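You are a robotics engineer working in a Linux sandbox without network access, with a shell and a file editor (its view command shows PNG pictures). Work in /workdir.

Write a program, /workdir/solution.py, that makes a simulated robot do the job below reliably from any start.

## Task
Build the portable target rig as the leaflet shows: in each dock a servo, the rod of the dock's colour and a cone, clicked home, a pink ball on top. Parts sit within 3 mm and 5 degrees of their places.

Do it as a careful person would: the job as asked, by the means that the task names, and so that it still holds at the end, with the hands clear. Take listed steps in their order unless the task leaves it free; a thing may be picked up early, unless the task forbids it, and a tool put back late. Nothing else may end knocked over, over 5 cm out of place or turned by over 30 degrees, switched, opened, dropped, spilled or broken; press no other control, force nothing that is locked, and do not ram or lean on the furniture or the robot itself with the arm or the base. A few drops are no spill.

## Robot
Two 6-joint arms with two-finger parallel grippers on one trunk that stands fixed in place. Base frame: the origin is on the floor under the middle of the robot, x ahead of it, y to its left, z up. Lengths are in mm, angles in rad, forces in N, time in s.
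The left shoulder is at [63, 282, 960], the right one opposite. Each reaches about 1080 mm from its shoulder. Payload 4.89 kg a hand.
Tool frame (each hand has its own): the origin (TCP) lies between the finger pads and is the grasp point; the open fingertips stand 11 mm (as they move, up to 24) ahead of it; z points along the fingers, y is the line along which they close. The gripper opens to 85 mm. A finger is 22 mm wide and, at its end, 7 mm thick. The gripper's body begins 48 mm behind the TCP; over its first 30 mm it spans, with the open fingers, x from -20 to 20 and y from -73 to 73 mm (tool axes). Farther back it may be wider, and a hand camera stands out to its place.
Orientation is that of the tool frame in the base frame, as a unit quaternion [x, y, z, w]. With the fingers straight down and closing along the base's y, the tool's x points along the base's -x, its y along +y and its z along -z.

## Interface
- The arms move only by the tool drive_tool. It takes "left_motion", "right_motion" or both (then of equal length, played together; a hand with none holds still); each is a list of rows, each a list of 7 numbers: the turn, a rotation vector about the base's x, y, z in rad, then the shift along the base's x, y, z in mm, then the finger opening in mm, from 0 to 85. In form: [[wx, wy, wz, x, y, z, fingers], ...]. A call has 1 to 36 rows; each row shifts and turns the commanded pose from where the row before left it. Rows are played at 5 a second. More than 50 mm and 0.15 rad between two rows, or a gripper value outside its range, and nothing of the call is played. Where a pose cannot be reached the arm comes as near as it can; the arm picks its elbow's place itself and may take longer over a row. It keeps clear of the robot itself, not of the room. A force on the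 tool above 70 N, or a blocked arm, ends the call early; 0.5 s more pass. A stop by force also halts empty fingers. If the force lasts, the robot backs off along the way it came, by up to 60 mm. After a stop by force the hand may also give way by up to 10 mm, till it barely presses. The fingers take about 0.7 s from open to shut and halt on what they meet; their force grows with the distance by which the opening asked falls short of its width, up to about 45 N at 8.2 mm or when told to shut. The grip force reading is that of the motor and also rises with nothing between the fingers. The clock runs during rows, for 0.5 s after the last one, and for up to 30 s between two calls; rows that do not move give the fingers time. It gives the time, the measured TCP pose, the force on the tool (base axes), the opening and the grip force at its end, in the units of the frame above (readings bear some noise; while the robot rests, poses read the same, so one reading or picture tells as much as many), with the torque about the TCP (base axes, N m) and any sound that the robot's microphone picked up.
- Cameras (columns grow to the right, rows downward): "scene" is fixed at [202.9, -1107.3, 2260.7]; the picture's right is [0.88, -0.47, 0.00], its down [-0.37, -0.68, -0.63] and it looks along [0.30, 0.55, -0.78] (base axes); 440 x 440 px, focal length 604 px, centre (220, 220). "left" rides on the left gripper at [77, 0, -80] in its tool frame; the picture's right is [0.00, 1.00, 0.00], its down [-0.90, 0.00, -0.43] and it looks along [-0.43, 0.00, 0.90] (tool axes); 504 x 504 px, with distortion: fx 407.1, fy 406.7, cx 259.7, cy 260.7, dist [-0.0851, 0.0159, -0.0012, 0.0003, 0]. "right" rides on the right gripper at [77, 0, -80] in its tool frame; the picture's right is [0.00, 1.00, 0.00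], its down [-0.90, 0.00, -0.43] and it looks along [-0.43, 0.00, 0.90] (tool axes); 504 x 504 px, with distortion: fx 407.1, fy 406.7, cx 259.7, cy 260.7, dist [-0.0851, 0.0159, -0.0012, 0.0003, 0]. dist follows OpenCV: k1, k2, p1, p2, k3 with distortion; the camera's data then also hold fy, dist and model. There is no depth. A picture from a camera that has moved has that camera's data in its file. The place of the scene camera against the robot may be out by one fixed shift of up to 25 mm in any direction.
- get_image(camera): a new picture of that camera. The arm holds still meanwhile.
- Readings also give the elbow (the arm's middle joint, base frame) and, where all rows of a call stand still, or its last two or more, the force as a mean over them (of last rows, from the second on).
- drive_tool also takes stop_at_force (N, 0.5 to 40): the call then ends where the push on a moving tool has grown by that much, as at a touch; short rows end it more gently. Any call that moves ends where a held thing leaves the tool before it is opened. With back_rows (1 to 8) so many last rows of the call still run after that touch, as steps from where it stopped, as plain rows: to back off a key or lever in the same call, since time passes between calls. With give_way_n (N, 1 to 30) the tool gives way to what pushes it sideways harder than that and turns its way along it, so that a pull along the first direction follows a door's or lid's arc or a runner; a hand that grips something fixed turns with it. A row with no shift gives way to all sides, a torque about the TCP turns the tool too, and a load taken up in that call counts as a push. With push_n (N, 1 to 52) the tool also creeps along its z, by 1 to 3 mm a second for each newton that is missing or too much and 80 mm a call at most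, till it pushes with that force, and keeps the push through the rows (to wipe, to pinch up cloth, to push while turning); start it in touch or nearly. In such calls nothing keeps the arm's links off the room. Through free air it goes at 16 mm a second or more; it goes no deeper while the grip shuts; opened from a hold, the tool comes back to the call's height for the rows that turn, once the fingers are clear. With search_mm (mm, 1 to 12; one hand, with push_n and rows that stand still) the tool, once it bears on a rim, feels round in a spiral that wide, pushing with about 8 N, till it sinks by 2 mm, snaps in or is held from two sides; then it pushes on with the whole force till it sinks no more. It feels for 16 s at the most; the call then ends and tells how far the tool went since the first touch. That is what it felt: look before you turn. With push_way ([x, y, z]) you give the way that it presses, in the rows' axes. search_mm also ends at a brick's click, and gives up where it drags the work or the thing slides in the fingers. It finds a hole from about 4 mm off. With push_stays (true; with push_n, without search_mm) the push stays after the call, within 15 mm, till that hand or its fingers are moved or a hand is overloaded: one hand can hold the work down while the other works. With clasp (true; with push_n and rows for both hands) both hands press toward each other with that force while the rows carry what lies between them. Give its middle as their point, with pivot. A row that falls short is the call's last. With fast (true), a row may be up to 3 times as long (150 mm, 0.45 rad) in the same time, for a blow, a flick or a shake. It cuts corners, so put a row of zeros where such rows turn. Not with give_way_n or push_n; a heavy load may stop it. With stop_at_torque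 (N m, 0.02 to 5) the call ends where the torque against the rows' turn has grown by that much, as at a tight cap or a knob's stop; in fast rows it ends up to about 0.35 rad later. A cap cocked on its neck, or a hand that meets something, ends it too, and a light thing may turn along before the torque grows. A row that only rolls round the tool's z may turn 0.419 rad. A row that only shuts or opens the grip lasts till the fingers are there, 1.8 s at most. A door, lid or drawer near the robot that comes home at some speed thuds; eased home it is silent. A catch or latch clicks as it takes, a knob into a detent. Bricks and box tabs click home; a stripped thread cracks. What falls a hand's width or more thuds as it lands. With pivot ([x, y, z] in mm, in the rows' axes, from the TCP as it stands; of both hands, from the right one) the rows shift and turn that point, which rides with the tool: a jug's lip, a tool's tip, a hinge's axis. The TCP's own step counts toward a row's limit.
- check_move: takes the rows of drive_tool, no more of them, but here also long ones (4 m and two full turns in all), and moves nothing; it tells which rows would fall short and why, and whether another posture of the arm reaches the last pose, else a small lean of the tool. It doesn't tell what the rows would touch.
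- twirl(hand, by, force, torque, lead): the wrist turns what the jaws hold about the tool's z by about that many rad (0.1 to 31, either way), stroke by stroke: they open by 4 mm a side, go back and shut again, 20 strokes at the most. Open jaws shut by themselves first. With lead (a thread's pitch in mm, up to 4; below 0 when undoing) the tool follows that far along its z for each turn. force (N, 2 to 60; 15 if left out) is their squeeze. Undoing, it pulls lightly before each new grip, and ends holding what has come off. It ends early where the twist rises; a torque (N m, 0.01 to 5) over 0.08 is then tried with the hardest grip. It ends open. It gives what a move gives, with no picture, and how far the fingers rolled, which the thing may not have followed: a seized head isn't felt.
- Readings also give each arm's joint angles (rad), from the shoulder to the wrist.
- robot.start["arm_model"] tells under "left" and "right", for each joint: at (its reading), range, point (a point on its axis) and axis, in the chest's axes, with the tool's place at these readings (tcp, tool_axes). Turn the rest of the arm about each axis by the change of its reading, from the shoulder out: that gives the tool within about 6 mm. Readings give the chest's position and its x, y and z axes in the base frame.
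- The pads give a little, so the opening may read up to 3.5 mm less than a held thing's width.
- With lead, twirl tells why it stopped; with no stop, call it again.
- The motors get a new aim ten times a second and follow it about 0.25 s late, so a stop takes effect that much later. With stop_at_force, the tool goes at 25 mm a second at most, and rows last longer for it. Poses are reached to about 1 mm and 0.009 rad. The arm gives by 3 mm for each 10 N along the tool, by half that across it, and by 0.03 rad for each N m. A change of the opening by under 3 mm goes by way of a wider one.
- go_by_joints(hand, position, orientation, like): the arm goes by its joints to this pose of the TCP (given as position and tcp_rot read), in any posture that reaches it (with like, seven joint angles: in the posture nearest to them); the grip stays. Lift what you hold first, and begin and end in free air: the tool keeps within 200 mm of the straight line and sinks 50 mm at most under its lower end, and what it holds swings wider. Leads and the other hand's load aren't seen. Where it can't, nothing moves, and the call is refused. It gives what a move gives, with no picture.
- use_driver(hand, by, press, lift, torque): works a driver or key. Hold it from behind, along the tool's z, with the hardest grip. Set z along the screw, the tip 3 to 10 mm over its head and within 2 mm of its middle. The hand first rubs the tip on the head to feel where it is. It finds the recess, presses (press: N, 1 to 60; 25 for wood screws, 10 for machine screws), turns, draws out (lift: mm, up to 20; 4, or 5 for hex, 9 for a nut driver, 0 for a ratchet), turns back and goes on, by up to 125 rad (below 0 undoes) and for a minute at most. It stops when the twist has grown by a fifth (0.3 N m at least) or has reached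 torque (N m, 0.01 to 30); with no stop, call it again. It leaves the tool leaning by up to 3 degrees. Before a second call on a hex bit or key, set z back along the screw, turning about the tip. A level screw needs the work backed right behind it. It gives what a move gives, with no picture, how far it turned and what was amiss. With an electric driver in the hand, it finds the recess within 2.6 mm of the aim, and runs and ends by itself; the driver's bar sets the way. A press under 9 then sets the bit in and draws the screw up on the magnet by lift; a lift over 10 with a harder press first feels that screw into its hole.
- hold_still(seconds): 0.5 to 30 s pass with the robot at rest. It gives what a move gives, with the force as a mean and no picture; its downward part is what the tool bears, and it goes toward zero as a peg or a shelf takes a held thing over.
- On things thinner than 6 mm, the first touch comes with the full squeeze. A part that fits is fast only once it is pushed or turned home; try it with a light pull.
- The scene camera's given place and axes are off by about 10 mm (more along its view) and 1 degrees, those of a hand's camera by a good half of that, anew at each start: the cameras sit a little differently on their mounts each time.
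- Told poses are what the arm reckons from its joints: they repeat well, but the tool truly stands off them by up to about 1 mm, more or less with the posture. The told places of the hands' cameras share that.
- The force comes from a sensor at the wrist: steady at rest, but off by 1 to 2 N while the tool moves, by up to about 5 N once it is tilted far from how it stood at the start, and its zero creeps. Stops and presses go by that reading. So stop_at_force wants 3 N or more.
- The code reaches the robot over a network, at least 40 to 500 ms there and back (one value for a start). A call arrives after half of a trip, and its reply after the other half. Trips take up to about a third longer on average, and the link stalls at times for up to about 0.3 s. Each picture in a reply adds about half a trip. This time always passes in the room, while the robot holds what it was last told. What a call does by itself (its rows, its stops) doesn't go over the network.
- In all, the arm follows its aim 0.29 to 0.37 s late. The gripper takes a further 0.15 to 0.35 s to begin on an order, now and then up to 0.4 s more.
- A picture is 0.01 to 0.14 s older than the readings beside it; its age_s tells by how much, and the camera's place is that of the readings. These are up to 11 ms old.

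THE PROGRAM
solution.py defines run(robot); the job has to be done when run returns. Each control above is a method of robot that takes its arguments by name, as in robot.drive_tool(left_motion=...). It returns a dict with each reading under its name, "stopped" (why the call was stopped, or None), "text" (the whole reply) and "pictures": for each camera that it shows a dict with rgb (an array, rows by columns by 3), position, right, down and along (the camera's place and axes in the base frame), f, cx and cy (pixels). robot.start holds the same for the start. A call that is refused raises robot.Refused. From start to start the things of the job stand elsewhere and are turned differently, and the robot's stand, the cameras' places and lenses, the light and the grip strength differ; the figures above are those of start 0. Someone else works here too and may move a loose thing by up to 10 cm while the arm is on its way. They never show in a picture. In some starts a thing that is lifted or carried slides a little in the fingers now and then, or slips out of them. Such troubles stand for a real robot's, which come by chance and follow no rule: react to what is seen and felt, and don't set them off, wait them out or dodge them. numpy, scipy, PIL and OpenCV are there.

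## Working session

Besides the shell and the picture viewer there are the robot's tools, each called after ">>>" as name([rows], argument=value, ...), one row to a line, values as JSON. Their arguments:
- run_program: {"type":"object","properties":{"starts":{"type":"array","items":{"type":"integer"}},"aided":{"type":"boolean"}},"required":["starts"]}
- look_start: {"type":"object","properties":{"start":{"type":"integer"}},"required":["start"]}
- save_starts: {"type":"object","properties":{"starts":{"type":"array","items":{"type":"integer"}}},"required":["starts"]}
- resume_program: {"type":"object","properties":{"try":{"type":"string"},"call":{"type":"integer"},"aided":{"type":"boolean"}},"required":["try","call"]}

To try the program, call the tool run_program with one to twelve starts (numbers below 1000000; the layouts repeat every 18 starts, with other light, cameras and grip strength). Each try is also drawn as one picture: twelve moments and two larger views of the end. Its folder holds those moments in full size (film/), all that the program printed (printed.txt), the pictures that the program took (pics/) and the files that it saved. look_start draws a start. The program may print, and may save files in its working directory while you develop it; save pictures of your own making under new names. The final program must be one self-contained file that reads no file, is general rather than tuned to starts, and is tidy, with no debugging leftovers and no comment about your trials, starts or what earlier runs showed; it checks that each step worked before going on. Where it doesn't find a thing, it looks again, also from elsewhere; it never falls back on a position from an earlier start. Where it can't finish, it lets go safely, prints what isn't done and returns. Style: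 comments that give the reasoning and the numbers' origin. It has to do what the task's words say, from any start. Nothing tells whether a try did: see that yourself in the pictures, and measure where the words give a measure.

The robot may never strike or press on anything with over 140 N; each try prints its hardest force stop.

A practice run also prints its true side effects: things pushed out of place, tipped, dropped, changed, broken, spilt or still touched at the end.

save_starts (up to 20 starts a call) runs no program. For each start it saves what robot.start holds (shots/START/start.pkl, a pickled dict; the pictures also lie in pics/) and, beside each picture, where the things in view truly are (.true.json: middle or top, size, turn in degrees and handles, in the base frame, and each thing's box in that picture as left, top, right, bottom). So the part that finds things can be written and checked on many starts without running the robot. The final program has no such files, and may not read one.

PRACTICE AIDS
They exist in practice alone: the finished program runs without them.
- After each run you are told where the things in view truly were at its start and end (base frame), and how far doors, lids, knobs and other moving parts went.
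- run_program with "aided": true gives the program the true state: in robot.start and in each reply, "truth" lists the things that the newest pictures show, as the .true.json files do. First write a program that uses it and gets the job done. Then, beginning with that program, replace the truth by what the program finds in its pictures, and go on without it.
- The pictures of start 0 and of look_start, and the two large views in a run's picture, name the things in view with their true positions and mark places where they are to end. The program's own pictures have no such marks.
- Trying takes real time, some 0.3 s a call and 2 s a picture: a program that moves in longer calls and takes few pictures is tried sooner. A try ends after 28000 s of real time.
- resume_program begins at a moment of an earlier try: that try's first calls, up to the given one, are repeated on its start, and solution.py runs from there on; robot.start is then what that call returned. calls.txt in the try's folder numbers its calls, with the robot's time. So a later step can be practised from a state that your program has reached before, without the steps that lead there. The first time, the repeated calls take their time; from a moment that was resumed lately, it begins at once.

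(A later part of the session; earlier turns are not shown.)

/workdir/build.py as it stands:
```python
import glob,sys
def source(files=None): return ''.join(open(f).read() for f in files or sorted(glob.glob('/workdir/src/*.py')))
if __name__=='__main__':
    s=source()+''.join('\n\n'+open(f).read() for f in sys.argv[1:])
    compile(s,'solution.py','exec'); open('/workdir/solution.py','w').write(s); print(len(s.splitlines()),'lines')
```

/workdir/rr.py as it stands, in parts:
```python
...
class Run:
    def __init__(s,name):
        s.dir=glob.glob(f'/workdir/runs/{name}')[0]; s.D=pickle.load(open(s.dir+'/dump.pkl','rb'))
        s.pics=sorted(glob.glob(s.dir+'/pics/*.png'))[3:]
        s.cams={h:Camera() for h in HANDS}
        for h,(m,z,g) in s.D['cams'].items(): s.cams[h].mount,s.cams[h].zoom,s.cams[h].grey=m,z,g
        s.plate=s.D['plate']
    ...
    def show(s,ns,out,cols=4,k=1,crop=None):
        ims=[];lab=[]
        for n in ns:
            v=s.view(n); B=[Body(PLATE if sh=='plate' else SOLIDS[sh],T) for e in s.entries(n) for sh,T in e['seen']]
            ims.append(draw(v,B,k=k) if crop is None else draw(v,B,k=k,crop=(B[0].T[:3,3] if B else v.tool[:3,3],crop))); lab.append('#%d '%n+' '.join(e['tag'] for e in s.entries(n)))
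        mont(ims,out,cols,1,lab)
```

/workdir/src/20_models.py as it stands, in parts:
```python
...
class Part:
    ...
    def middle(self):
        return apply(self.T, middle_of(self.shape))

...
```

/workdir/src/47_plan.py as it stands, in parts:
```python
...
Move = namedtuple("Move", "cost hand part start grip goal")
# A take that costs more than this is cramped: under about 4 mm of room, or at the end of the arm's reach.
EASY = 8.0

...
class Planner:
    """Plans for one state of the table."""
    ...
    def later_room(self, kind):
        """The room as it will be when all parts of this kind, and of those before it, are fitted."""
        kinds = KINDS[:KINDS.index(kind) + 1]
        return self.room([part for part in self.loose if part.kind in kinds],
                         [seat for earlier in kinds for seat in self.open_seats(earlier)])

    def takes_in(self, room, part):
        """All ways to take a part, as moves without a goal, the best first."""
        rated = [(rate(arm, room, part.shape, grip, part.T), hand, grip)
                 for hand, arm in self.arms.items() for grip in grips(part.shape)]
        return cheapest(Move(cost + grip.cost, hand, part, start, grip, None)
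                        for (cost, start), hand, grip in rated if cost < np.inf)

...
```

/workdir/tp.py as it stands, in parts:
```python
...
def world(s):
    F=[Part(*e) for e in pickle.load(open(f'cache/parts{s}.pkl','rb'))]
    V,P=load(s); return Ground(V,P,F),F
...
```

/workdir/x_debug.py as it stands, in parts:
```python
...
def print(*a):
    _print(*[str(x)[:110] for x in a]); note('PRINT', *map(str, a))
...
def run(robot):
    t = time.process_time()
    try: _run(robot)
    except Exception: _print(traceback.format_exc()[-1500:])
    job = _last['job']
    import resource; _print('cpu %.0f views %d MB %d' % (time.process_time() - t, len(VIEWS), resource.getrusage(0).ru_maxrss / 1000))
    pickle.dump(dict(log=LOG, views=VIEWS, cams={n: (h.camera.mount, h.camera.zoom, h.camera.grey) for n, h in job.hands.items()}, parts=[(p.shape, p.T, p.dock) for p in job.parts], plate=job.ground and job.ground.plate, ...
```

```bash
cd /workdir && cat > t1.py <<'EOF'
from tp import *
def f(s):
    G,F=world(s); pl=Planner(arms,G,F); out=[]
    for b in F:
        if b.kind in('ball','cone'):
            t=pl.takes_in(pl.later_room(b.kind),b); c=t[0].cost if t else 99
            if c>3.6: out.append('%s%s(%d,%d)%.1f'%(b.kind[0],'L'*int(b.lean>.3),b.middle[0],b.middle[1]-G.plate[1,3],c))
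    return s,' '.join(out)
with Pool(2) as pool:
    for r in pool.imap(f,range(18)): print(*r,flush=True)
EOF
time python3 t1.py
```

```text
0 b(979,38)7.2
1 c(974,64)3.9 cL(839,-221)7.8 c(827,-47)99.0 c(829,-129)99.0 cL(810,-416)5.9
2 c(876,37)99.0
3 b(973,-26)99.0 b(1022,-150)4.3 c(811,-121)99.0
4 cL(884,-231)5.5 b(783,-350)5.2 b(787,-214)4.0
5 cL(952,-18)99.0 b(739,-344)4.6 b(662,-301)5.4 c(830,18)99.0 cL(675,-401)4.6
6 c(1100,-195)5.7 b(1018,-90)5.2 c(851,-24)99.0
7 c(1002,12)10.1
8 b(707,-393)4.6 c(1047,-156)3.9 c(992,46)4.5 b(1010,-36)99.0 c(809,-122)99.0 b(1069,-271)4.7
9 b(948,-105)7.9 cL(980,-458)5.1 c(756,-13)6.7 b(698,-303)5.0
10 c(973,-49)8.0 b(784,-438)5.1 b(785,-214)3.6
11 b(958,-154)3.6 b(783,-349)5.1 c(849,-26)99.0 b(783,-261)4.7
12 b(783,-349)5.2 c(832,-35)99.0 c(765,-113)99.0 b(783,-261)4.8
13 c(1013,-57)5.6 c(901,-106)16.6 b(783,-438)5.3
14 b(708,-306)5.1 c(844,-113)99.0 b(787,-214)3.7
15 c(964,-40)8.5 b(1048,-222)4.5 b(698,-389)6.1
16 b(783,-438)4.9 cL(846,-227)4.9
17 c(847,-149)5.0 c(1045,72)6.1 c(792,-45)99.0
real	0m35.454s
user	0m54.397s
sys	0m1.021s
```

```bash
cd /workdir && sed -i 's/^EASY = 8.0/EASY = 6.5/; s/under about 4 mm of room/under about 6 mm of room/' src/47_plan.py && python3 build.py x_debug.py
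```

```text
2015 lines
```

>>> run_program(starts=[4,5,6,7,8,9])

```text
start 4: the program ran to its end; ended at 2020 s after 967 calls; force stops 0; side effects: none; picture: runs/012_start4/film.png
truly, at the start (base frame, mm): target ball middle [787.0, -134.0, 775.0], turned -77.0 degrees; target ball middle [783.0, -270.0, 775.0], turned -90.0 degrees; target ball middle [645.0, -306.0, 769.0], turned -107.0 degrees; target ball middle [611.0, -198.0, 769.0], turned -95.0 degrees; target servo middle [714.0, 423.0, 782.0], turned 145.0 degrees; red grip rod middle [796.0, 385.0, 787.0], turned -97.0 degrees; ball cone middle [988.0, -65.0, 769.0], turned -169.0 degrees; target servo middle [975.0, 405.0, 782.0], turned 9.0 degrees; blue grip rod middle [877.0, 481.0, 827.0], turned -97.0 degrees; ball cone middle [849.0, -437.0, 769.0], turned 49.0 degrees; target servo middle [969.0, 235.0, 782.0], turned -88.0 degrees; yellow grip rod middle [804.0, 455.0, 797.0], turned -97.0 degrees; ball cone middle [770.0, -434.0, 769.0], turned -22.0 degrees; target servo middle [715.0, 353.0, 782.0], turned 141.0 degrees; green grip rod middle [861.0, 342.0, 817.0], turned -97.0 degrees; ball cone middle [885.0, -151.0, 762.0], turned -135.0 degrees
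truly, at the end (base frame, mm): target ball middle [660.0, -80.0, 769.0], turned -6.0 degrees; target ball middle [783.0, -270.0, 775.0], turned -90.0 degrees; target ball middle [645.0, -306.0, 769.0], turned -107.0 degrees; target ball middle [679.0, 56.0, 769.0], turned -176.0 degrees; target ball middle [611.0, -198.0, 769.0], turned -95.0 degrees; target servo middle [790.0, 80.0, 795.0], turned 90.0 degrees; red grip rod middle [790.0, 230.0, 862.0], turned -111.0 degrees; ball cone middle [988.0, -65.0, 769.0], turned -169.0 degrees; target servo middle [790.0, 230.0, 795.0], turned 90.0 degrees; blue grip rod middle [870.0, 155.0, 902.0], turned -130.0 degrees; ball cone middle [849.0, -437.0, 769.0], turned 49.0 degrees; target servo middle [790.0, -70.0, 795.0], turned -90.0 degrees; yellow grip rod middle [790.0, 80.0, 872.0], turned -130.0 degrees; ball cone middle [770.0, -434.0, 769.0], turned -22.0 degrees; target servo middle [870.0, 155.0, 795.0], turned 90.0 degrees; green grip rod middle [870.0, 5.0, 892.0], turned -119.0 degrees
the white rod has slipped from the fingers
fitted 9
cpu 143 views 301 MB 428

start 5: the program ran to its end; ended at 760 s after 355 calls; force stops 0; side effects: none; picture: runs/012_start5/film.png
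truly, at the start (base frame, mm): target ball middle [920.0, -455.0, 769.0], turned 43.0 degrees; target ball middle [739.0, -264.0, 775.0], turned -89.0 degrees; target ball middle [730.0, -462.0, 769.0], turned 150.0 degrees; target ball middle [663.0, -221.0, 775.0], turned -89.0 degrees; target ball middle [689.0, -16.0, 769.0], turned 89.0 degrees; target servo middle [1030.0, 515.0, 782.0], turned -10.0 degrees; red grip rod middle [814.0, 381.0, 787.0], turned -59.0 degrees; ball cone middle [993.0, -115.0, 769.0], turned 161.0 degrees; target servo middle [706.0, 212.0, 782.0], turned -147.0 degrees; blue grip rod middle [820.0, 507.0, 827.0], turned -59.0 degrees; ball cone middle [917.0, -314.0, 779.0], turned 176.0 degrees; target servo middle [996.0, 234.0, 782.0], turned 153.0 degrees; yellow grip rod middle [778.0, 441.0, 797.0], turned -59.0 degrees; ball cone middle [953.0, 62.0, 757.0], turned 32.0 degrees; target servo middle [1034.0, 403.0, 782.0], turned -143.0 degrees; green grip rod middle [892.0, 387.0, 817.0], turned -59.0 degrees
truly, at the end (base frame, mm): target ball middle [870.0, 5.0, 1028.0], turned 73.0 degrees; target ball middle [790.0, -70.0, 1008.0], turned -74.0 degrees; target ball middle [790.0, 80.0, 988.0], turned -167.0 degrees; target ball middle [870.0, 155.0, 1048.0], turned -60.0 degrees; target ball middle [790.0, 230.0, 968.0], turned 118.0 degrees; target servo middle [790.0, 230.0, 795.0], turned -90.0 degrees; red grip rod middle [790.0, 230.0, 862.0], turned -60.0 degrees; ball cone middle [790.0, 80.0, 939.0], turned 176.0 degrees; target servo middle [870.0, 5.0, 795.0], turned -90.0 degrees; blue grip rod middle [870.0, 155.0, 902.0], turned -93.0 degrees; ball cone middle [870.0, 155.0, 999.0], turned -153.0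 degrees; target servo middle [790.0, 80.0, 795.0], turned 90.0 degrees; yellow grip rod middle [790.0, 80.0, 872.0], turned -93.0 degrees; ball cone middle [870.0, 5.0, 979.0], turned 14.0 degrees; target servo middle [870.0, 155.0, 795.0], turned -91.0 degrees; green grip rod middle [870.0, 5.0, 892.0], turned -88.0 degrees
fitted 20
cpu 75 views 114 MB 430

start 6: the program ran to its end; ended at 925 s after 376 calls; force stops 0; side effects: none; picture: runs/012_start6/film.png
truly, at the start (base frame, mm): target ball middle [1019.0, -110.0, 769.0], turned 170.0 degrees; target ball middle [642.0, -334.0, 769.0], turned 150.0 degrees; target ball middle [800.0, -541.0, 769.0], turned -156.0 degrees; target ball middle [665.0, -91.0, 769.0], turned 66.0 degrees; target ball middle [635.0, -470.0, 769.0], turned -37.0 degrees; target servo middle [782.0, 513.0, 782.0], turned 62.0 degrees; red grip rod middle [872.0, 269.0, 787.0], turned -87.0 degrees; ball cone middle [851.0, -45.0, 779.0], turned 71.0 degrees; target servo middle [663.0, 261.0, 782.0], turned 69.0 degrees; blue grip rod middle [937.0, 377.0, 827.0], turned -87.0 degrees; ball cone middle [642.0, -194.0, 769.0], turned -39.0 degrees; target servo middle [686.0, 97.0, 782.0], turned -174.0 degrees; yellow grip rod middle [869.0, 339.0, 797.0], turned -87.0 degrees; ball cone middle [898.0, -318.0, 779.0], turned 82.0 degrees; target servo middle [1022.0, 243.0, 782.0], turned 160.0 degrees; green grip rod middle [944.0, 237.0, 817.0], turned -87.0 degrees
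truly, at the end (base frame, mm): target ball middle [790.0, -170.0, 1008.0], turned 121.0 degrees; target ball middle [870.0, -95.0, 1028.0], turned 165.0 degrees; target ball middle [870.0, 55.0, 1048.0], turned -124.0 degrees; target ball middle [790.0, 130.0, 968.0], turned 81.0 degrees; target ball middle [790.0, -20.0, 988.0], turned -7.0 degrees; target servo middle [870.0, -95.0, 795.0], turned 90.0 degrees; red grip rod middle [790.0, 130.0, 862.0], turned -102.0 degrees; ball cone middle [870.0, 55.0, 999.0], turned 85.0 degrees; target servo middle [790.0, 130.0, 795.0], turned 90.0 degrees; blue grip rod middle [870.0, 55.0, 902.0], turned -112.0 degrees; ball cone middle [870.0, -95.0, 979.0], turned 106.0 degrees; target servo middle [790.0, -20.0, 795.0], turned 90.0 degrees; yellow grip rod middle [790.0, -20.0, 872.0], turned -100.0 degrees; ball cone middle [790.0, -20.0, 939.0], turned 98.0 degrees; target servo middle [870.0, 55.0, 795.0], turned 90.0 degrees; green grip rod middle [870.0, -95.0, 892.0], turned -118.0 degrees
the servo has slipped from the fingers
the cone is not where it was
fitted 20
cpu 89 views 123 MB 419

start 7: the program ran to its end; ended at 814 s after 382 calls; force stops 0; side effects: none; picture: runs/012_start7/film.png
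truly, at the start (base frame, mm): target ball middle [771.0, -284.0, 775.0], turned -150.0 degrees; target ball middle [970.0, -225.0, 769.0], turned -142.0 degrees; target ball middle [942.0, -584.0, 769.0], turned 117.0 degrees; target ball middle [686.0, -124.0, 769.0], turned 147.0 degrees; target ball middle [678.0, -218.0, 769.0], turned 169.0 degrees; target servo middle [652.0, 281.0, 782.0], turned 112.0 degrees; red grip rod middle [785.0, 221.0, 787.0], turned -84.0 degrees; ball cone middle [1000.0, 98.0, 769.0], turned 164.0 degrees; target servo middle [1070.0, 346.0, 782.0], turned -43.0 degrees; blue grip rod middle [844.0, 332.0, 827.0], turned -84.0 degrees; ball cone middle [1002.0, -57.0, 769.0], turned 27.0 degrees; target servo middle [858.0, 415.0, 782.0], turned 153.0 degrees; yellow grip rod middle [778.0, 291.0, 797.0], turned -84.0 degrees; ball cone middle [1073.0, -243.0, 769.0], turned 61.0 degrees; target servo middle [668.0, 127.0, 782.0], turned -157.0 degrees; green grip rod middle [858.0, 193.0, 817.0], turned -84.0 degrees
truly, at the end (base frame, mm): target ball middle [870.0, -145.0, 1028.0], turned 105.0 degrees; target ball middle [790.0, -220.0, 1008.0], turned 157.0 degrees; target ball middle [790.0, -70.0, 988.0], turned 142.0 degrees; target ball middle [870.0, 5.0, 1048.0], turned 162.0 degrees; target ball middle [790.0, 80.0, 968.0], turned -176.0 degrees; target servo middle [790.0, -220.0, 795.0], turned 90.0 degrees; red grip rod middle [790.0, 80.0, 862.0], turned -85.0 degrees; ball cone middle [870.0, -145.0, 979.0], turned 156.0 degrees; target servo middle [790.0, 80.0, 795.0], turned -90.0 degrees; blue grip rod middle [870.0, 5.0, 902.0], turned -94.0 degrees; ball cone middle [790.0, 80.0, 919.0], turned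 41.0 degrees; target servo middle [870.0, 5.0, 795.0], turned 90.0 degrees; yellow grip rod middle [790.0, -70.0, 872.0], turned -115.0 degrees; ball cone middle [790.0, -220.0, 959.0], turned 43.0 degrees; target servo middle [790.0, -70.0, 795.0], turned -90.0 degrees; green grip rod middle [870.0, -145.0, 892.0], turned -113.0 degrees
the fingers did not get the ball
fitted 20
cpu 99 views 122 MB 421

start 8: the program ran to its end; ended at 829 s after 353 calls; force stops 0; side effects: none; picture: runs/012_start8/film.png
truly, at the start (base frame, mm): target ball middle [1010.0, 44.0, 769.0], turned -16.0 degrees; target ball middle [1070.0, -191.0, 769.0], turned 137.0 degrees; target ball middle [850.0, -449.0, 769.0], turned -45.0 degrees; target ball middle [650.0, -82.0, 769.0], turned -124.0 degrees; target ball middle [707.0, -314.0, 775.0], turned -90.0 degrees; target servo middle [716.0, 459.0, 782.0], turned -177.0 degrees; red grip rod middle [849.0, 380.0, 787.0], turned -91.0 degrees; ball cone middle [992.0, 127.0, 769.0], turned 159.0 degrees; target servo middle [760.0, 354.0, 782.0], turned 47.0 degrees; blue grip rod middle [920.0, 484.0, 827.0], turned -91.0 degrees; ball cone middle [1048.0, -76.0, 769.0], turned -92.0 degrees; target servo middle [1034.0, 365.0, 782.0], turned -112.0 degrees; yellow grip rod middle [850.0, 450.0, 797.0], turned -91.0 degrees; ball cone middle [968.0, -438.0, 769.0], turned -143.0 degrees; target servo middle [672.0, 176.0, 782.0], turned -128.0 degrees; green grip rod middle [918.0, 344.0, 817.0], turned -91.0 degrees
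truly, at the end (base frame, mm): target ball middle [870.0, 155.0, 1048.0], turned 19.0 degrees; target ball middle [790.0, -70.0, 1008.0], turned 130.0 degrees; target ball middle [790.0, 80.0, 988.0], turned 0.0 degrees; target ball middle [790.0, 230.0, 968.0], turned -94.0 degrees; target ball middle [870.0, 5.0, 1028.0], turned -74.0 degrees; target servo middle [870.0, 155.0, 795.0], turned 90.0 degrees; red grip rod middle [790.0, 230.0, 862.0], turned -104.0 degrees; ball cone middle [790.0, -70.0, 959.0], turned -171.0 degrees; target servo middle [790.0, 80.0, 795.0], turned 90.0 degrees; blue grip rod middle [870.0, 155.0, 902.0], turned -123.0 degrees; ball cone middle [870.0, 5.0, 979.0], turned -94.0 degrees; target servo middle [790.0, 230.0, 795.0], turned -89.0 degrees; yellow grip rod middle [790.0, 80.0, 872.0], turned -125.0 degrees; ball cone middle [790.0, 80.0, 939.0], turned -98.0 degrees; target servo middle [870.0, 5.0, 795.0], turned -90.0 degrees; green grip rod middle [870.0, 5.0, 892.0], turned -109.0 degrees
fitted 20
cpu 87 views 114 MB 420

start 9: the program ran to its end; ended at 1485 s after 915 calls; force stops 0; side effects: none; picture: runs/012_start9/film.png
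truly, at the start (base frame, mm): target ball middle [652.0, -193.0, 769.0], turned -152.0 degrees; target ball middle [949.0, -125.0, 769.0], turned 66.0 degrees; target ball middle [790.0, -564.0, 769.0], turned 18.0 degrees; target ball middle [698.0, -324.0, 775.0], turned -84.0 degrees; target ball middle [669.0, -82.0, 769.0], turned 63.0 degrees; target servo middle [912.0, 264.0, 782.0], turned -50.0 degrees; red grip rod middle [757.0, 319.0, 787.0], turned -99.0 degrees; ball cone middle [756.0, -34.0, 779.0], turned -116.0 degrees; target servo middle [953.0, 444.0, 782.0], turned 69.0 degrees; blue grip rod middle [842.0, 412.0, 827.0], turned -99.0 degrees; ball cone middle [685.0, -410.0, 781.0], turned 44.0 degrees; target servo middle [649.0, 117.0, 782.0], turned 107.0 degrees; yellow grip rod middle [768.0, 388.0, 797.0], turned -99.0 degrees; ball cone middle [982.0, -479.0, 756.0], turned -168.0 degrees; target servo middle [668.0, 482.0, 782.0], turned 144.0 degrees; green grip rod middle [821.0, 274.0, 817.0], turned -99.0 degrees
truly, at the end (base frame, mm): target ball middle [870.0, 55.0, 1048.0], turned -157.0 degrees; target ball middle [790.0, -170.0, 1008.0], turned -12.0 degrees; target ball middle [790.0, -20.0, 988.0], turned 48.0 degrees; target ball middle [870.0, -95.0, 1028.0], turned -69.0 degrees; target ball middle [790.0, 130.0, 968.0], turned 78.0 degrees; target servo middle [870.0, 55.0, 795.0], turned -90.0 degrees; red grip rod middle [790.0, 130.0, 862.0], turned -115.0 degrees; ball cone middle [870.0, 55.0, 999.0], turned -87.0 degrees; target servo middle [790.0, -20.0, 795.0], turned 90.0 degrees; blue grip rod middle [870.0, 55.0, 902.0], turned -127.0 degrees; ball cone middle [790.0, -20.0, 939.0], turned 75.0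 degrees; target servo middle [790.0, -170.0, 795.0], turned 90.0 degrees; yellow grip rod middle [790.0, -20.0, 872.0], turned -119.0 degrees; ball cone middle [790.0, -170.0, 959.0], turned -28.0 degrees; target servo middle [870.0, -95.0, 795.0], turned 90.0 degrees; green grip rod middle [870.0, -95.0, 892.0], turned -132.0 degrees
the servo has slipped from the fingers
fitted 20
cpu 166 views 290 MB 420
```

```bash
cd /workdir && grep -n -B10 -A30 "slipped" runs/012_start4/log.txt | cut -c1-200; grep -c "move" runs/012_start4/log.txt; grep "move" runs/012_start4/log.txt | tail -5
```

```text
68- 319.5 held #44  0.64 [-1.2 0.2 0.0 -0.2 -0.1 -0.5] 47.90
69- 319.5 seat #44  0.89 634.90 [-0.0 0.1 -0.0 0.0 0.3 -0.0]
70- 324.3   press [1.1 -0.3 0.1] True [2.2 -0.3 -1.3]
71- 328.7 after #45  0.77 [-0.2 -0.0 0.1 -0.3 0.3 -0.1]
72- 328.7 move left white(870,410,806 l0)->white cost 4.5 tilt 32 w8
73- 332.4 take #46  0.74 [0.0 0.0 0.0 -0.0 0.6 0.0]
74- 340.1 shut 8.20 8
75- 343.1 held #47  0.71 [0.2 -1.3 0.0 -0.4 0.3 -1.0] 8.20
76- 347.6   ! left [822.4 61.0 947.5] stopped in row 15 (left hand): the held thing left the tool; the commanded pose is now the measured one {} thud
77- 347.6 held #48  0.02 [-0.0 0.0 0.0 -0.4 -0.0 -0.8] 0.00
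78: 352.6 PRINT the white rod has slipped from the fingers
79- 366.5 found white [924.8 174.0 754.6] 99.51
80- 366.5 stock 20
81- 366.5 move left green(861,341,815 l0)->green cost 4.4 tilt 24 w8
82- 380.1 take #53  0.73 [-0.0 0.1 -0.0 0.1 0.6 0.1]
83- 388.1 shut 8.20 8
84- 391.1 held #54  0.75 [0.1 -0.0 -0.0 -0.4 0.3 -0.6] 8.20
85- 395.6 held #55  0.72 [0.1 -0.1 0.0 -0.4 0.3 -0.6] 8.20
86- 395.6 seat #55  0.70 [0.0 0.0 -0.0 0.2 -0.3 -0.1]
87- 401.3   press [0.4 -0.1 -0.6] True [0.1 0.2 2.6]
88- 405.3 after #56  0.75 [-0.0 0.1 0.0 0.1 0.4 -0.1]
89- 405.3 move left yellow(804,453,796 l0)->yellow cost 4.4 tilt 24 w8
90- 410.5 take #57  0.65 [-0.0 0.0 0.0 0.0 0.7 -0.1]
91- 418.4 shut 8.20 8
92- 421.4 held #58  0.56 [0.1 -0.0 -0.0 -0.0 0.1 -0.4] 8.20
93- 426.1 held #59  0.70 [0.1 -0.5 0.0 0.2 0.2 -0.4] 8.20
94- 426.1 seat #59  0.56 [0.1 0.0 -0.0 -0.0 -0.1 -0.2]
95- 431.7   press [0.1 0.5 -0.4] True [-0.4 0.3 5.9]
96- 436.1 after #60  0.70 [-0.0 0.0 -0.0 0.1 0.3 -0.3]
97- 436.1 move left blue(877,480,826 l0)->blue cost 4.4 tilt 24 w8
98- 440.8 take #61  0.75 [-0.0 0.1 0.0 0.0 0.6 -0.2]
99- 448.9 shut 8.20 8
100- 451.9 held #62  0.78 [0.0 -0.2 -0.0 -0.1 0.2 -0.8] 8.20
101- 455.4 held #63  0.72 [0.0 -0.1 -0.0 -0.2 0.2 -0.7] 8.20
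102- 455.4 seat #63  0.53 [0.1 -0.0 -0.0 0.2 -0.1 -0.2]
103- 461.0   press [-0.4 -0.1 -0.1] True [-0.8 0.3 3.8]
104- 465.3 after #64  0.75 [-0.0 0.0 0.0 0.1 0.3 -0.4]
105- 465.3 move left red(796,384,786 l0)->red cost 4.4 tilt 24 w8
106- 469.3 take #65  0.68 [0.0 0.0 0.0 -0.0 0.3 -0.1]
107- 477.3 shut 8.20 8
108- 480.4 held #66  0.62 [0.0 -0.6 0.0 0.4 0.1 -0.3] 8.20
69
1884.6 move left ball(659,-79,768 l0)->[660.0 -80.0 769.0] cost 4.7 tilt 0 w58
1910.1 move left ball(659,-79,768 l0)->[660.0 -80.0 769.0] cost 4.7 tilt 0 w58
1935.5 move left ball(659,-79,768 l0)->[660.0 -80.0 769.0] cost 4.7 tilt 0 w58
1962.8 move left ball(659,-78,768 l0)->[660.0 -80.0 769.0] cost 4.7 tilt 0 w58
1989.5 move left ball(658,-79,768 l0)->[660.0 -80.0 769.0] cost 4.7 tilt 0 w58
```

```bash
cd /workdir && grep -B6 -A22 "slipped" runs/012_start9/log.txt | cut -c1-200; grep "move" runs/012_start9/log.txt | sed -n '8,14p;28,32p'; echo; grep -B6 -A14 "slipped" runs/012_start6/log.txt | cut -c1-200; echo; grep -B4 -A6 "did not get" runs/012_start7/log.txt | cut -c1-200
```

```text
 981.9 held #214  0.18 [-2.7 1.0 0.2 -1.1 3.0 -19.5] 47.90
 983.7 set [0.2 0.3 29.8] [1.9 -1.1 0.6]
 984.8 held #215  0.18 [-5.1 1.9 0.6 -2.0 -0.4 -16.8] 47.90
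 986.4 set [0.8 1.0 29.9] [1.9 -1.3 1.4]
 993.4   ! left [849.1 517.8 859.9] stopped in row 27 (left hand): the held thing left the tool; the commanded pose is now the measured one {} None
 993.4 held #216  0.00 [0.3 -0.0 0.0 0.0 1.1 1.1] 0.00
 997.8 PRINT the servo has slipped from the fingers
1010.0 found servo [813.8 521.3 783.0] 0.00
1010.0 stock 20
1010.0 move left servo(813,521,783 l0)->red cost 4.4 tilt 12 w26
1019.1 take #222  0.76 [-0.1 -0.0 -0.2 0.5 0.1 -0.4]
1025.6 shut 26.60 26.80
1027.7 held #223  0.68 [0.0 -0.0 0.2 -0.1 0.1 -0.2] 26.60
1034.8 held #224  0.66 [0.1 -0.1 0.1 -0.1 0.1 -0.2] 26.60
1034.8 seat #224  0.85 493.09 [-0.0 0.0 -0.0 0.0 -0.6 0.1]
1038.6   press [-0.1 0.1 0.7] True [-2.2 -2.4 -0.9]
1042.0 after #225  0.70 [-0.0 0.0 0.0 1.0 -0.1 0.2]
1042.0 move left white(832,341,805 l0)->white cost 4.5 tilt 32 w8
1047.8 take #226  0.77 [0.0 0.0 0.0 0.1 0.1 0.3]
1054.4 shut 7.90 8
1057.1 held #227  0.71 [0.0 -0.4 -0.0 0.3 0.1 -0.3] 7.90
1061.6 held #228  0.68 [0.1 -0.2 0.0 0.2 0.1 -0.3] 7.90
1061.6 seat #228  0.56 [0.1 -0.0 0.1 0.0 -0.3 -0.0]
1066.4   press [0.6 0.2 0.2] True [-0.3 -3.8 0.4]
1069.8 after #229  0.78 [-0.1 0.0 -0.0 0.3 -0.1 -0.4]
1069.8 move left green(821,272,815 l0)->green cost 4.4 tilt 24 w8
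1074.4 take #230  0.74 [-0.0 0.0 0.0 0.3 0.1 0.4]
1081.0 shut 7.90 8
1083.7 held #231  0.75 [0.0 -0.6 -0.0 0.5 0.1 -0.5] 7.90
1010.0 move left servo(813,521,783 l0)->red cost 4.4 tilt 12 w26
1042.0 move left white(832,341,805 l0)->white cost 4.5 tilt 32 w8
1069.8 move left green(821,272,815 l0)->green cost 4.4 tilt 24 w8
1095.4 move left yellow(768,386,795 l0)->yellow cost 4.4 tilt 24 w8
1121.5 move left blue(842,411,826 l0)->blue cost 4.4 tilt 24 w8
1145.9 move left red(757,317,785 l0)->red cost 4.4 tilt 24 w8
1176.1 move right cone(880,-499,768 l0)->red cost 3.7 tilt 24 w48

 146.7 move left servo(663,260,781 l0)->white cost 3.9 tilt 24 w47
 158.7 take #26  0.84 [0.1 -0.1 0.3 0.0 0.2 -0.1]
 167.3 shut 48.10 47.80
 169.7 held #27  0.63 [3.5 -0.4 -0.1 0.2 1.9 -18.8] 48.10
 174.0   ! left [813.3 -30.2 860.5] stopped in row 12 (left hand): the held thing left the tool; the commanded pose is now the measured one {} None
 174.0 held #28  0.00 [-0.0 0.0 -0.0 -0.0 -0.1 -0.1] 0.00
 179.4 PRINT the servo has slipped from the fingers
 198.5 found servo [738.0 35.4 763.7] 89.81
 198.5 stock 20
 214.2 move left servo(740,296,781 l0)->white cost 4.0 tilt 24 w47
 217.3 take #33  0.78 [0.1 -0.1 -0.1 -0.0 0.2 0.0]
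 225.8 shut 48.10 47.80
 228.2 held #34  0.52 [-1.2 0.0 0.1 -0.2 0.6 -1.1] 48.10
 233.4 held #35  0.60 [-1.1 -0.1 -0.3 -0.1 0.7 -1.1] 48.10
 233.4 seat #35  0.83 626.33 [0.0 -0.1 -0.0 -0.2 0.1 -0.1]
 239.0   press [1.7 0.4 -0.2] True [1.0 -0.9 1.2]
 243.5 after #36  0.80 [-0.1 -0.1 0.5 0.0 0.3 0.0]
 243.5 move left servo(781,512,781 l0)->green cost 4.0 tilt 24 w47
 253.1 take #37  0.87 [0.1 -0.1 -0.5 -0.1 0.0 -0.2]
 261.4 shut 48.10 47.80
 263.7 held #38  0.54 [-0.8 -0.1 -0.1 -0.1 -0.5 -1.5] 48.10

 707.7 after #103  0.83 [0.0 0.0 0.0 0.0 -0.2 0.1]
 707.7 move right ball(707,-607,768 l0)->green cost 8.8 tilt 0 w58
 712.6 take #104  0.84 [0.0 0.0 0.0 -0.2 0.2 0.2]
 720.4 shut 40.50 58.00
 723.9 PRINT the fingers did not get the ball
 736.7 found ball [706.4 -605.3 769.4] 0.00
 736.7 stock 20
 736.7 move right ball(706,-605,769 l0)->green cost 8.6 tilt 0 w58
 740.6 take #110  0.86 [0.0 0.0 0.0 -0.1 0.1 -0.1]
 748.7 shut 37.70 58.00
 751.2 held #111  0.61 [0.0 -0.0 0.0 0.4 0.2 -4.8] 37.70
```

```bash
cd /workdir && grep -n "move\|PRINT" runs/012_start9/log.txt | sed -n '1,12p' | cut -c1-150; awk '$1>215 && $1<330' runs/012_start9/log.txt | head -60 | cut -c1-170; sed -n 108,135p runs/012_start4/log.txt | grep move
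```

```text
22:  67.5 move right cone(800,-229,768 l0)->[684.0 -560.0 768.8] cost 3.7 tilt 24 w48
29: 120.6 move right cone(756,-34,778 l0)->[684.0 16.0 768.8] cost 3.7 tilt 24 w48
36: 146.4 move right servo(648,116,781 l0)->white cost 3.7 tilt 24 w47
44: 184.7 move left servo(668,481,781 l0)->green cost 3.9 tilt 24 w47
53: 213.2 move left servo(953,442,781 l0)->yellow cost 4.0 tilt 12 w47
61: 241.7 move left servo(911,262,782 l0)->blue cost 4.0 tilt 12 w47
70: 268.1 move left servo(984,52,782 l0)->red cost 4.3 tilt 32 w47
424: 997.8 PRINT the servo has slipped from the fingers
427:1010.0 move left servo(813,521,783 l0)->red cost 4.4 tilt 12 w26
435:1042.0 move left white(832,341,805 l0)->white cost 4.5 tilt 32 w8
443:1069.8 move left green(821,272,815 l0)->green cost 4.4 tilt 24 w8
451:1095.4 move left yellow(768,386,795 l0)->yellow cost 4.4 tilt 24 w8
 220.1 take #38  0.86 [0.1 -0.0 -0.5 0.4 0.5 0.4]
 227.3 shut 47.90 47.80
 229.4 held #39  0.69 [-0.2 -0.1 -0.2 0.0 -0.2 -0.0] 47.90
 234.3 held #40  0.71 [-0.5 -0.1 -0.1 0.0 -0.4 0.0] 47.90
 234.3 seat #40  0.94 515.25 [-0.0 0.0 -0.0 0.2 0.2 -0.0]
 238.3   press [1.9 -0.1 -0.7] True [3.9 -2.1 -0.5]
 241.7 after #41  0.69 [-0.1 -0.1 -0.2 -0.0 0.5 0.0]
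 241.7 move left servo(911,262,782 l0)->blue cost 4.0 tilt 12 w47
 245.5 take #42  0.81 [0.1 0.0 -0.1 -0.3 0.4 -0.2]
 252.8 shut 47.90 47.80
 254.9 held #43  0.78 [-0.7 -0.1 0.3 0.0 1.9 -2.3] 47.90
 257.7 held #44  0.76 [-0.0 0.0 -0.1 -0.0 -0.0 0.1] 47.90
 257.7 seat #44  0.76 524.70 [0.0 0.1 -0.0 0.0 0.2 -0.1]
 261.8   press [1.0 0.1 0.3] False [2.6 -0.9 5.0]
 263.7   press [1.9 0.3 -0.5] True [4.8 -0.9 14.7]
 268.1 after #45  0.80 [-0.0 -0.0 -0.1 0.1 0.5 0.1]
 268.1 move left servo(984,52,782 l0)->red cost 4.3 tilt 32 w47
 271.3 take #46  0.87 [0.1 -0.0 -0.3 0.4 0.7 0.3]
 278.5 shut 47.90 47.80
 280.6 held #47  0.66 [-0.1 0.3 0.4 -0.3 -0.0 -1.6] 47.90
 284.6 held #48  0.18 [-13.5 -1.5 -0.1 1.1 -10.8 -3.9] 48.20
 284.6 seat #48  0.85 682.49 [-0.1 0.0 0.0 0.5 0.2 0.1]
 286.6   press [-0.1 -0.1 32.4] False [1.5 -3.0 1.1]
 303.9   press [0.9 1.9 31.7] False [-0.5 0.3 7.7]
 305.0 held #49  0.19 [1.6 -1.1 -0.8 1.3 6.1 -18.1] 47.90
 305.0 seat #49  0.87 672.59 [-0.0 0.0 -0.0 0.2 0.0 -0.0]
 306.8   press [1.5 0.3 32.0] False [1.6 -1.5 1.2]
 324.1   press [0.8 0.9 31.3] False [2.5 -3.5 7.0]
 325.2 held #50  0.22 [-13.3 1.6 -0.5 -1.9 -6.7 -13.9] 47.90
 325.2 seat #50  0.89 684.27 [-0.1 0.0 -0.0 0.5 0.2 0.2]
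 327.2   press [0.4 0.5 31.3] False [2.0 -2.9 0.7]
 493.1 move left ball(683,-103,768 l0)->[660.0 -80.0 769.0] cost 4.7 tilt 0 w58
 525.6 move right cone(884,-151,760 l62)->[660.0 -488.0 768.8] cost 7.4 tilt 40 w48
 561.4 move left ball(659,-79,768 l0)->[660.0 -80.0 769.0] cost 4.7 tilt 0 w58
 588.5 move left ball(659,-79,768 l0)->[660.0 -80.0 769.0] cost 4.7 tilt 0 w58
```

```bash
cd /workdir && cat > t1.py <<'EOF'
from rr import *
r=Run('012_start4'); r.show([47,48,49,50,51,52],'/tmp/a.png',3)
EOF
python3 t1.py
```

```text
(no output)
```

View /tmp/a.png

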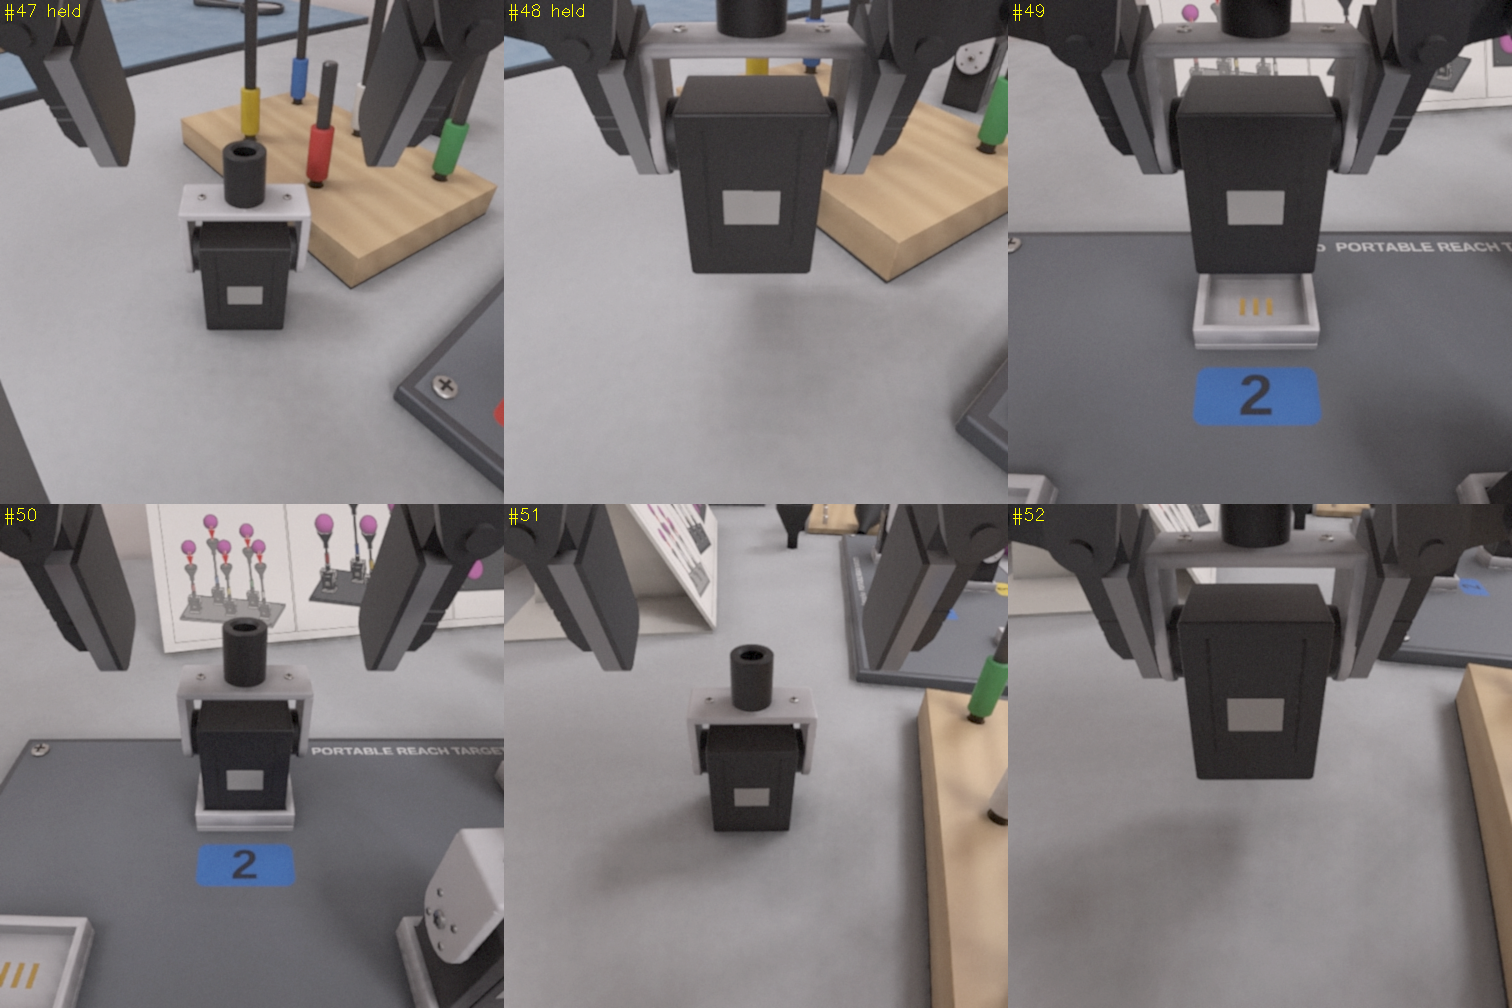

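```bash
cd /workdir && ls runs/012_start4/pics/*.png | wc -l; ls runs/012_start4/pics/*.png | head -12 | xargs -n1 basename | tr '\n' ' '; ls runs/012_start4/pics/*.png | tail -3 | xargs -n1 basename | tr '\n' ' '; grep -c get_image runs/012_start4/calls.txt; head -8 runs/012_start4/calls.txt;  ls runs/012_start5/pics/*.png | wc -l;  grep -c get_image runs/012_start5/calls.txt; df -h /workdir | tail -1; du -sh runs
```

```text
304
000_left.png 000_right.png 000_scene.png 004_left.png 006_left.png 009_left.png 011_left.png 014_left.png 017_left.png 019_left.png 022_left.png 024_left.png 989_left.png 996_left.png 998_left.png 301
1 2.7 s drive_tool
2 5.3 s drive_tool
3 5.6 s get_image
4 8.1 s drive_tool
5 8.5 s get_image
6 11.0 s drive_tool
7 11.5 s get_image
8 14.1 s drive_tool
117
114
/dev/vda        252G  2.8G   79G   4% /
1.4G	runs
```

```bash
cd /workdir && sed -i "s#sorted(glob.glob(s.dir+'/pics/\*.png'))\[3:\]#sorted(glob.glob(s.dir+'/pics/*.png'),key=lambda f:int(os.path.basename(f).split('_')[0]))[3:]#" rr.py && cat > t1.py <<'EOF'
from rr import *
r=Run('012_start4'); r.show([47,48,49,50,51,52],'/tmp/a.png',3)
r=Run('012_start9'); r.show([47,48,49,50],'/tmp/b.png',4)
EOF
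python3 t1.py
```

```text
(no output)
```

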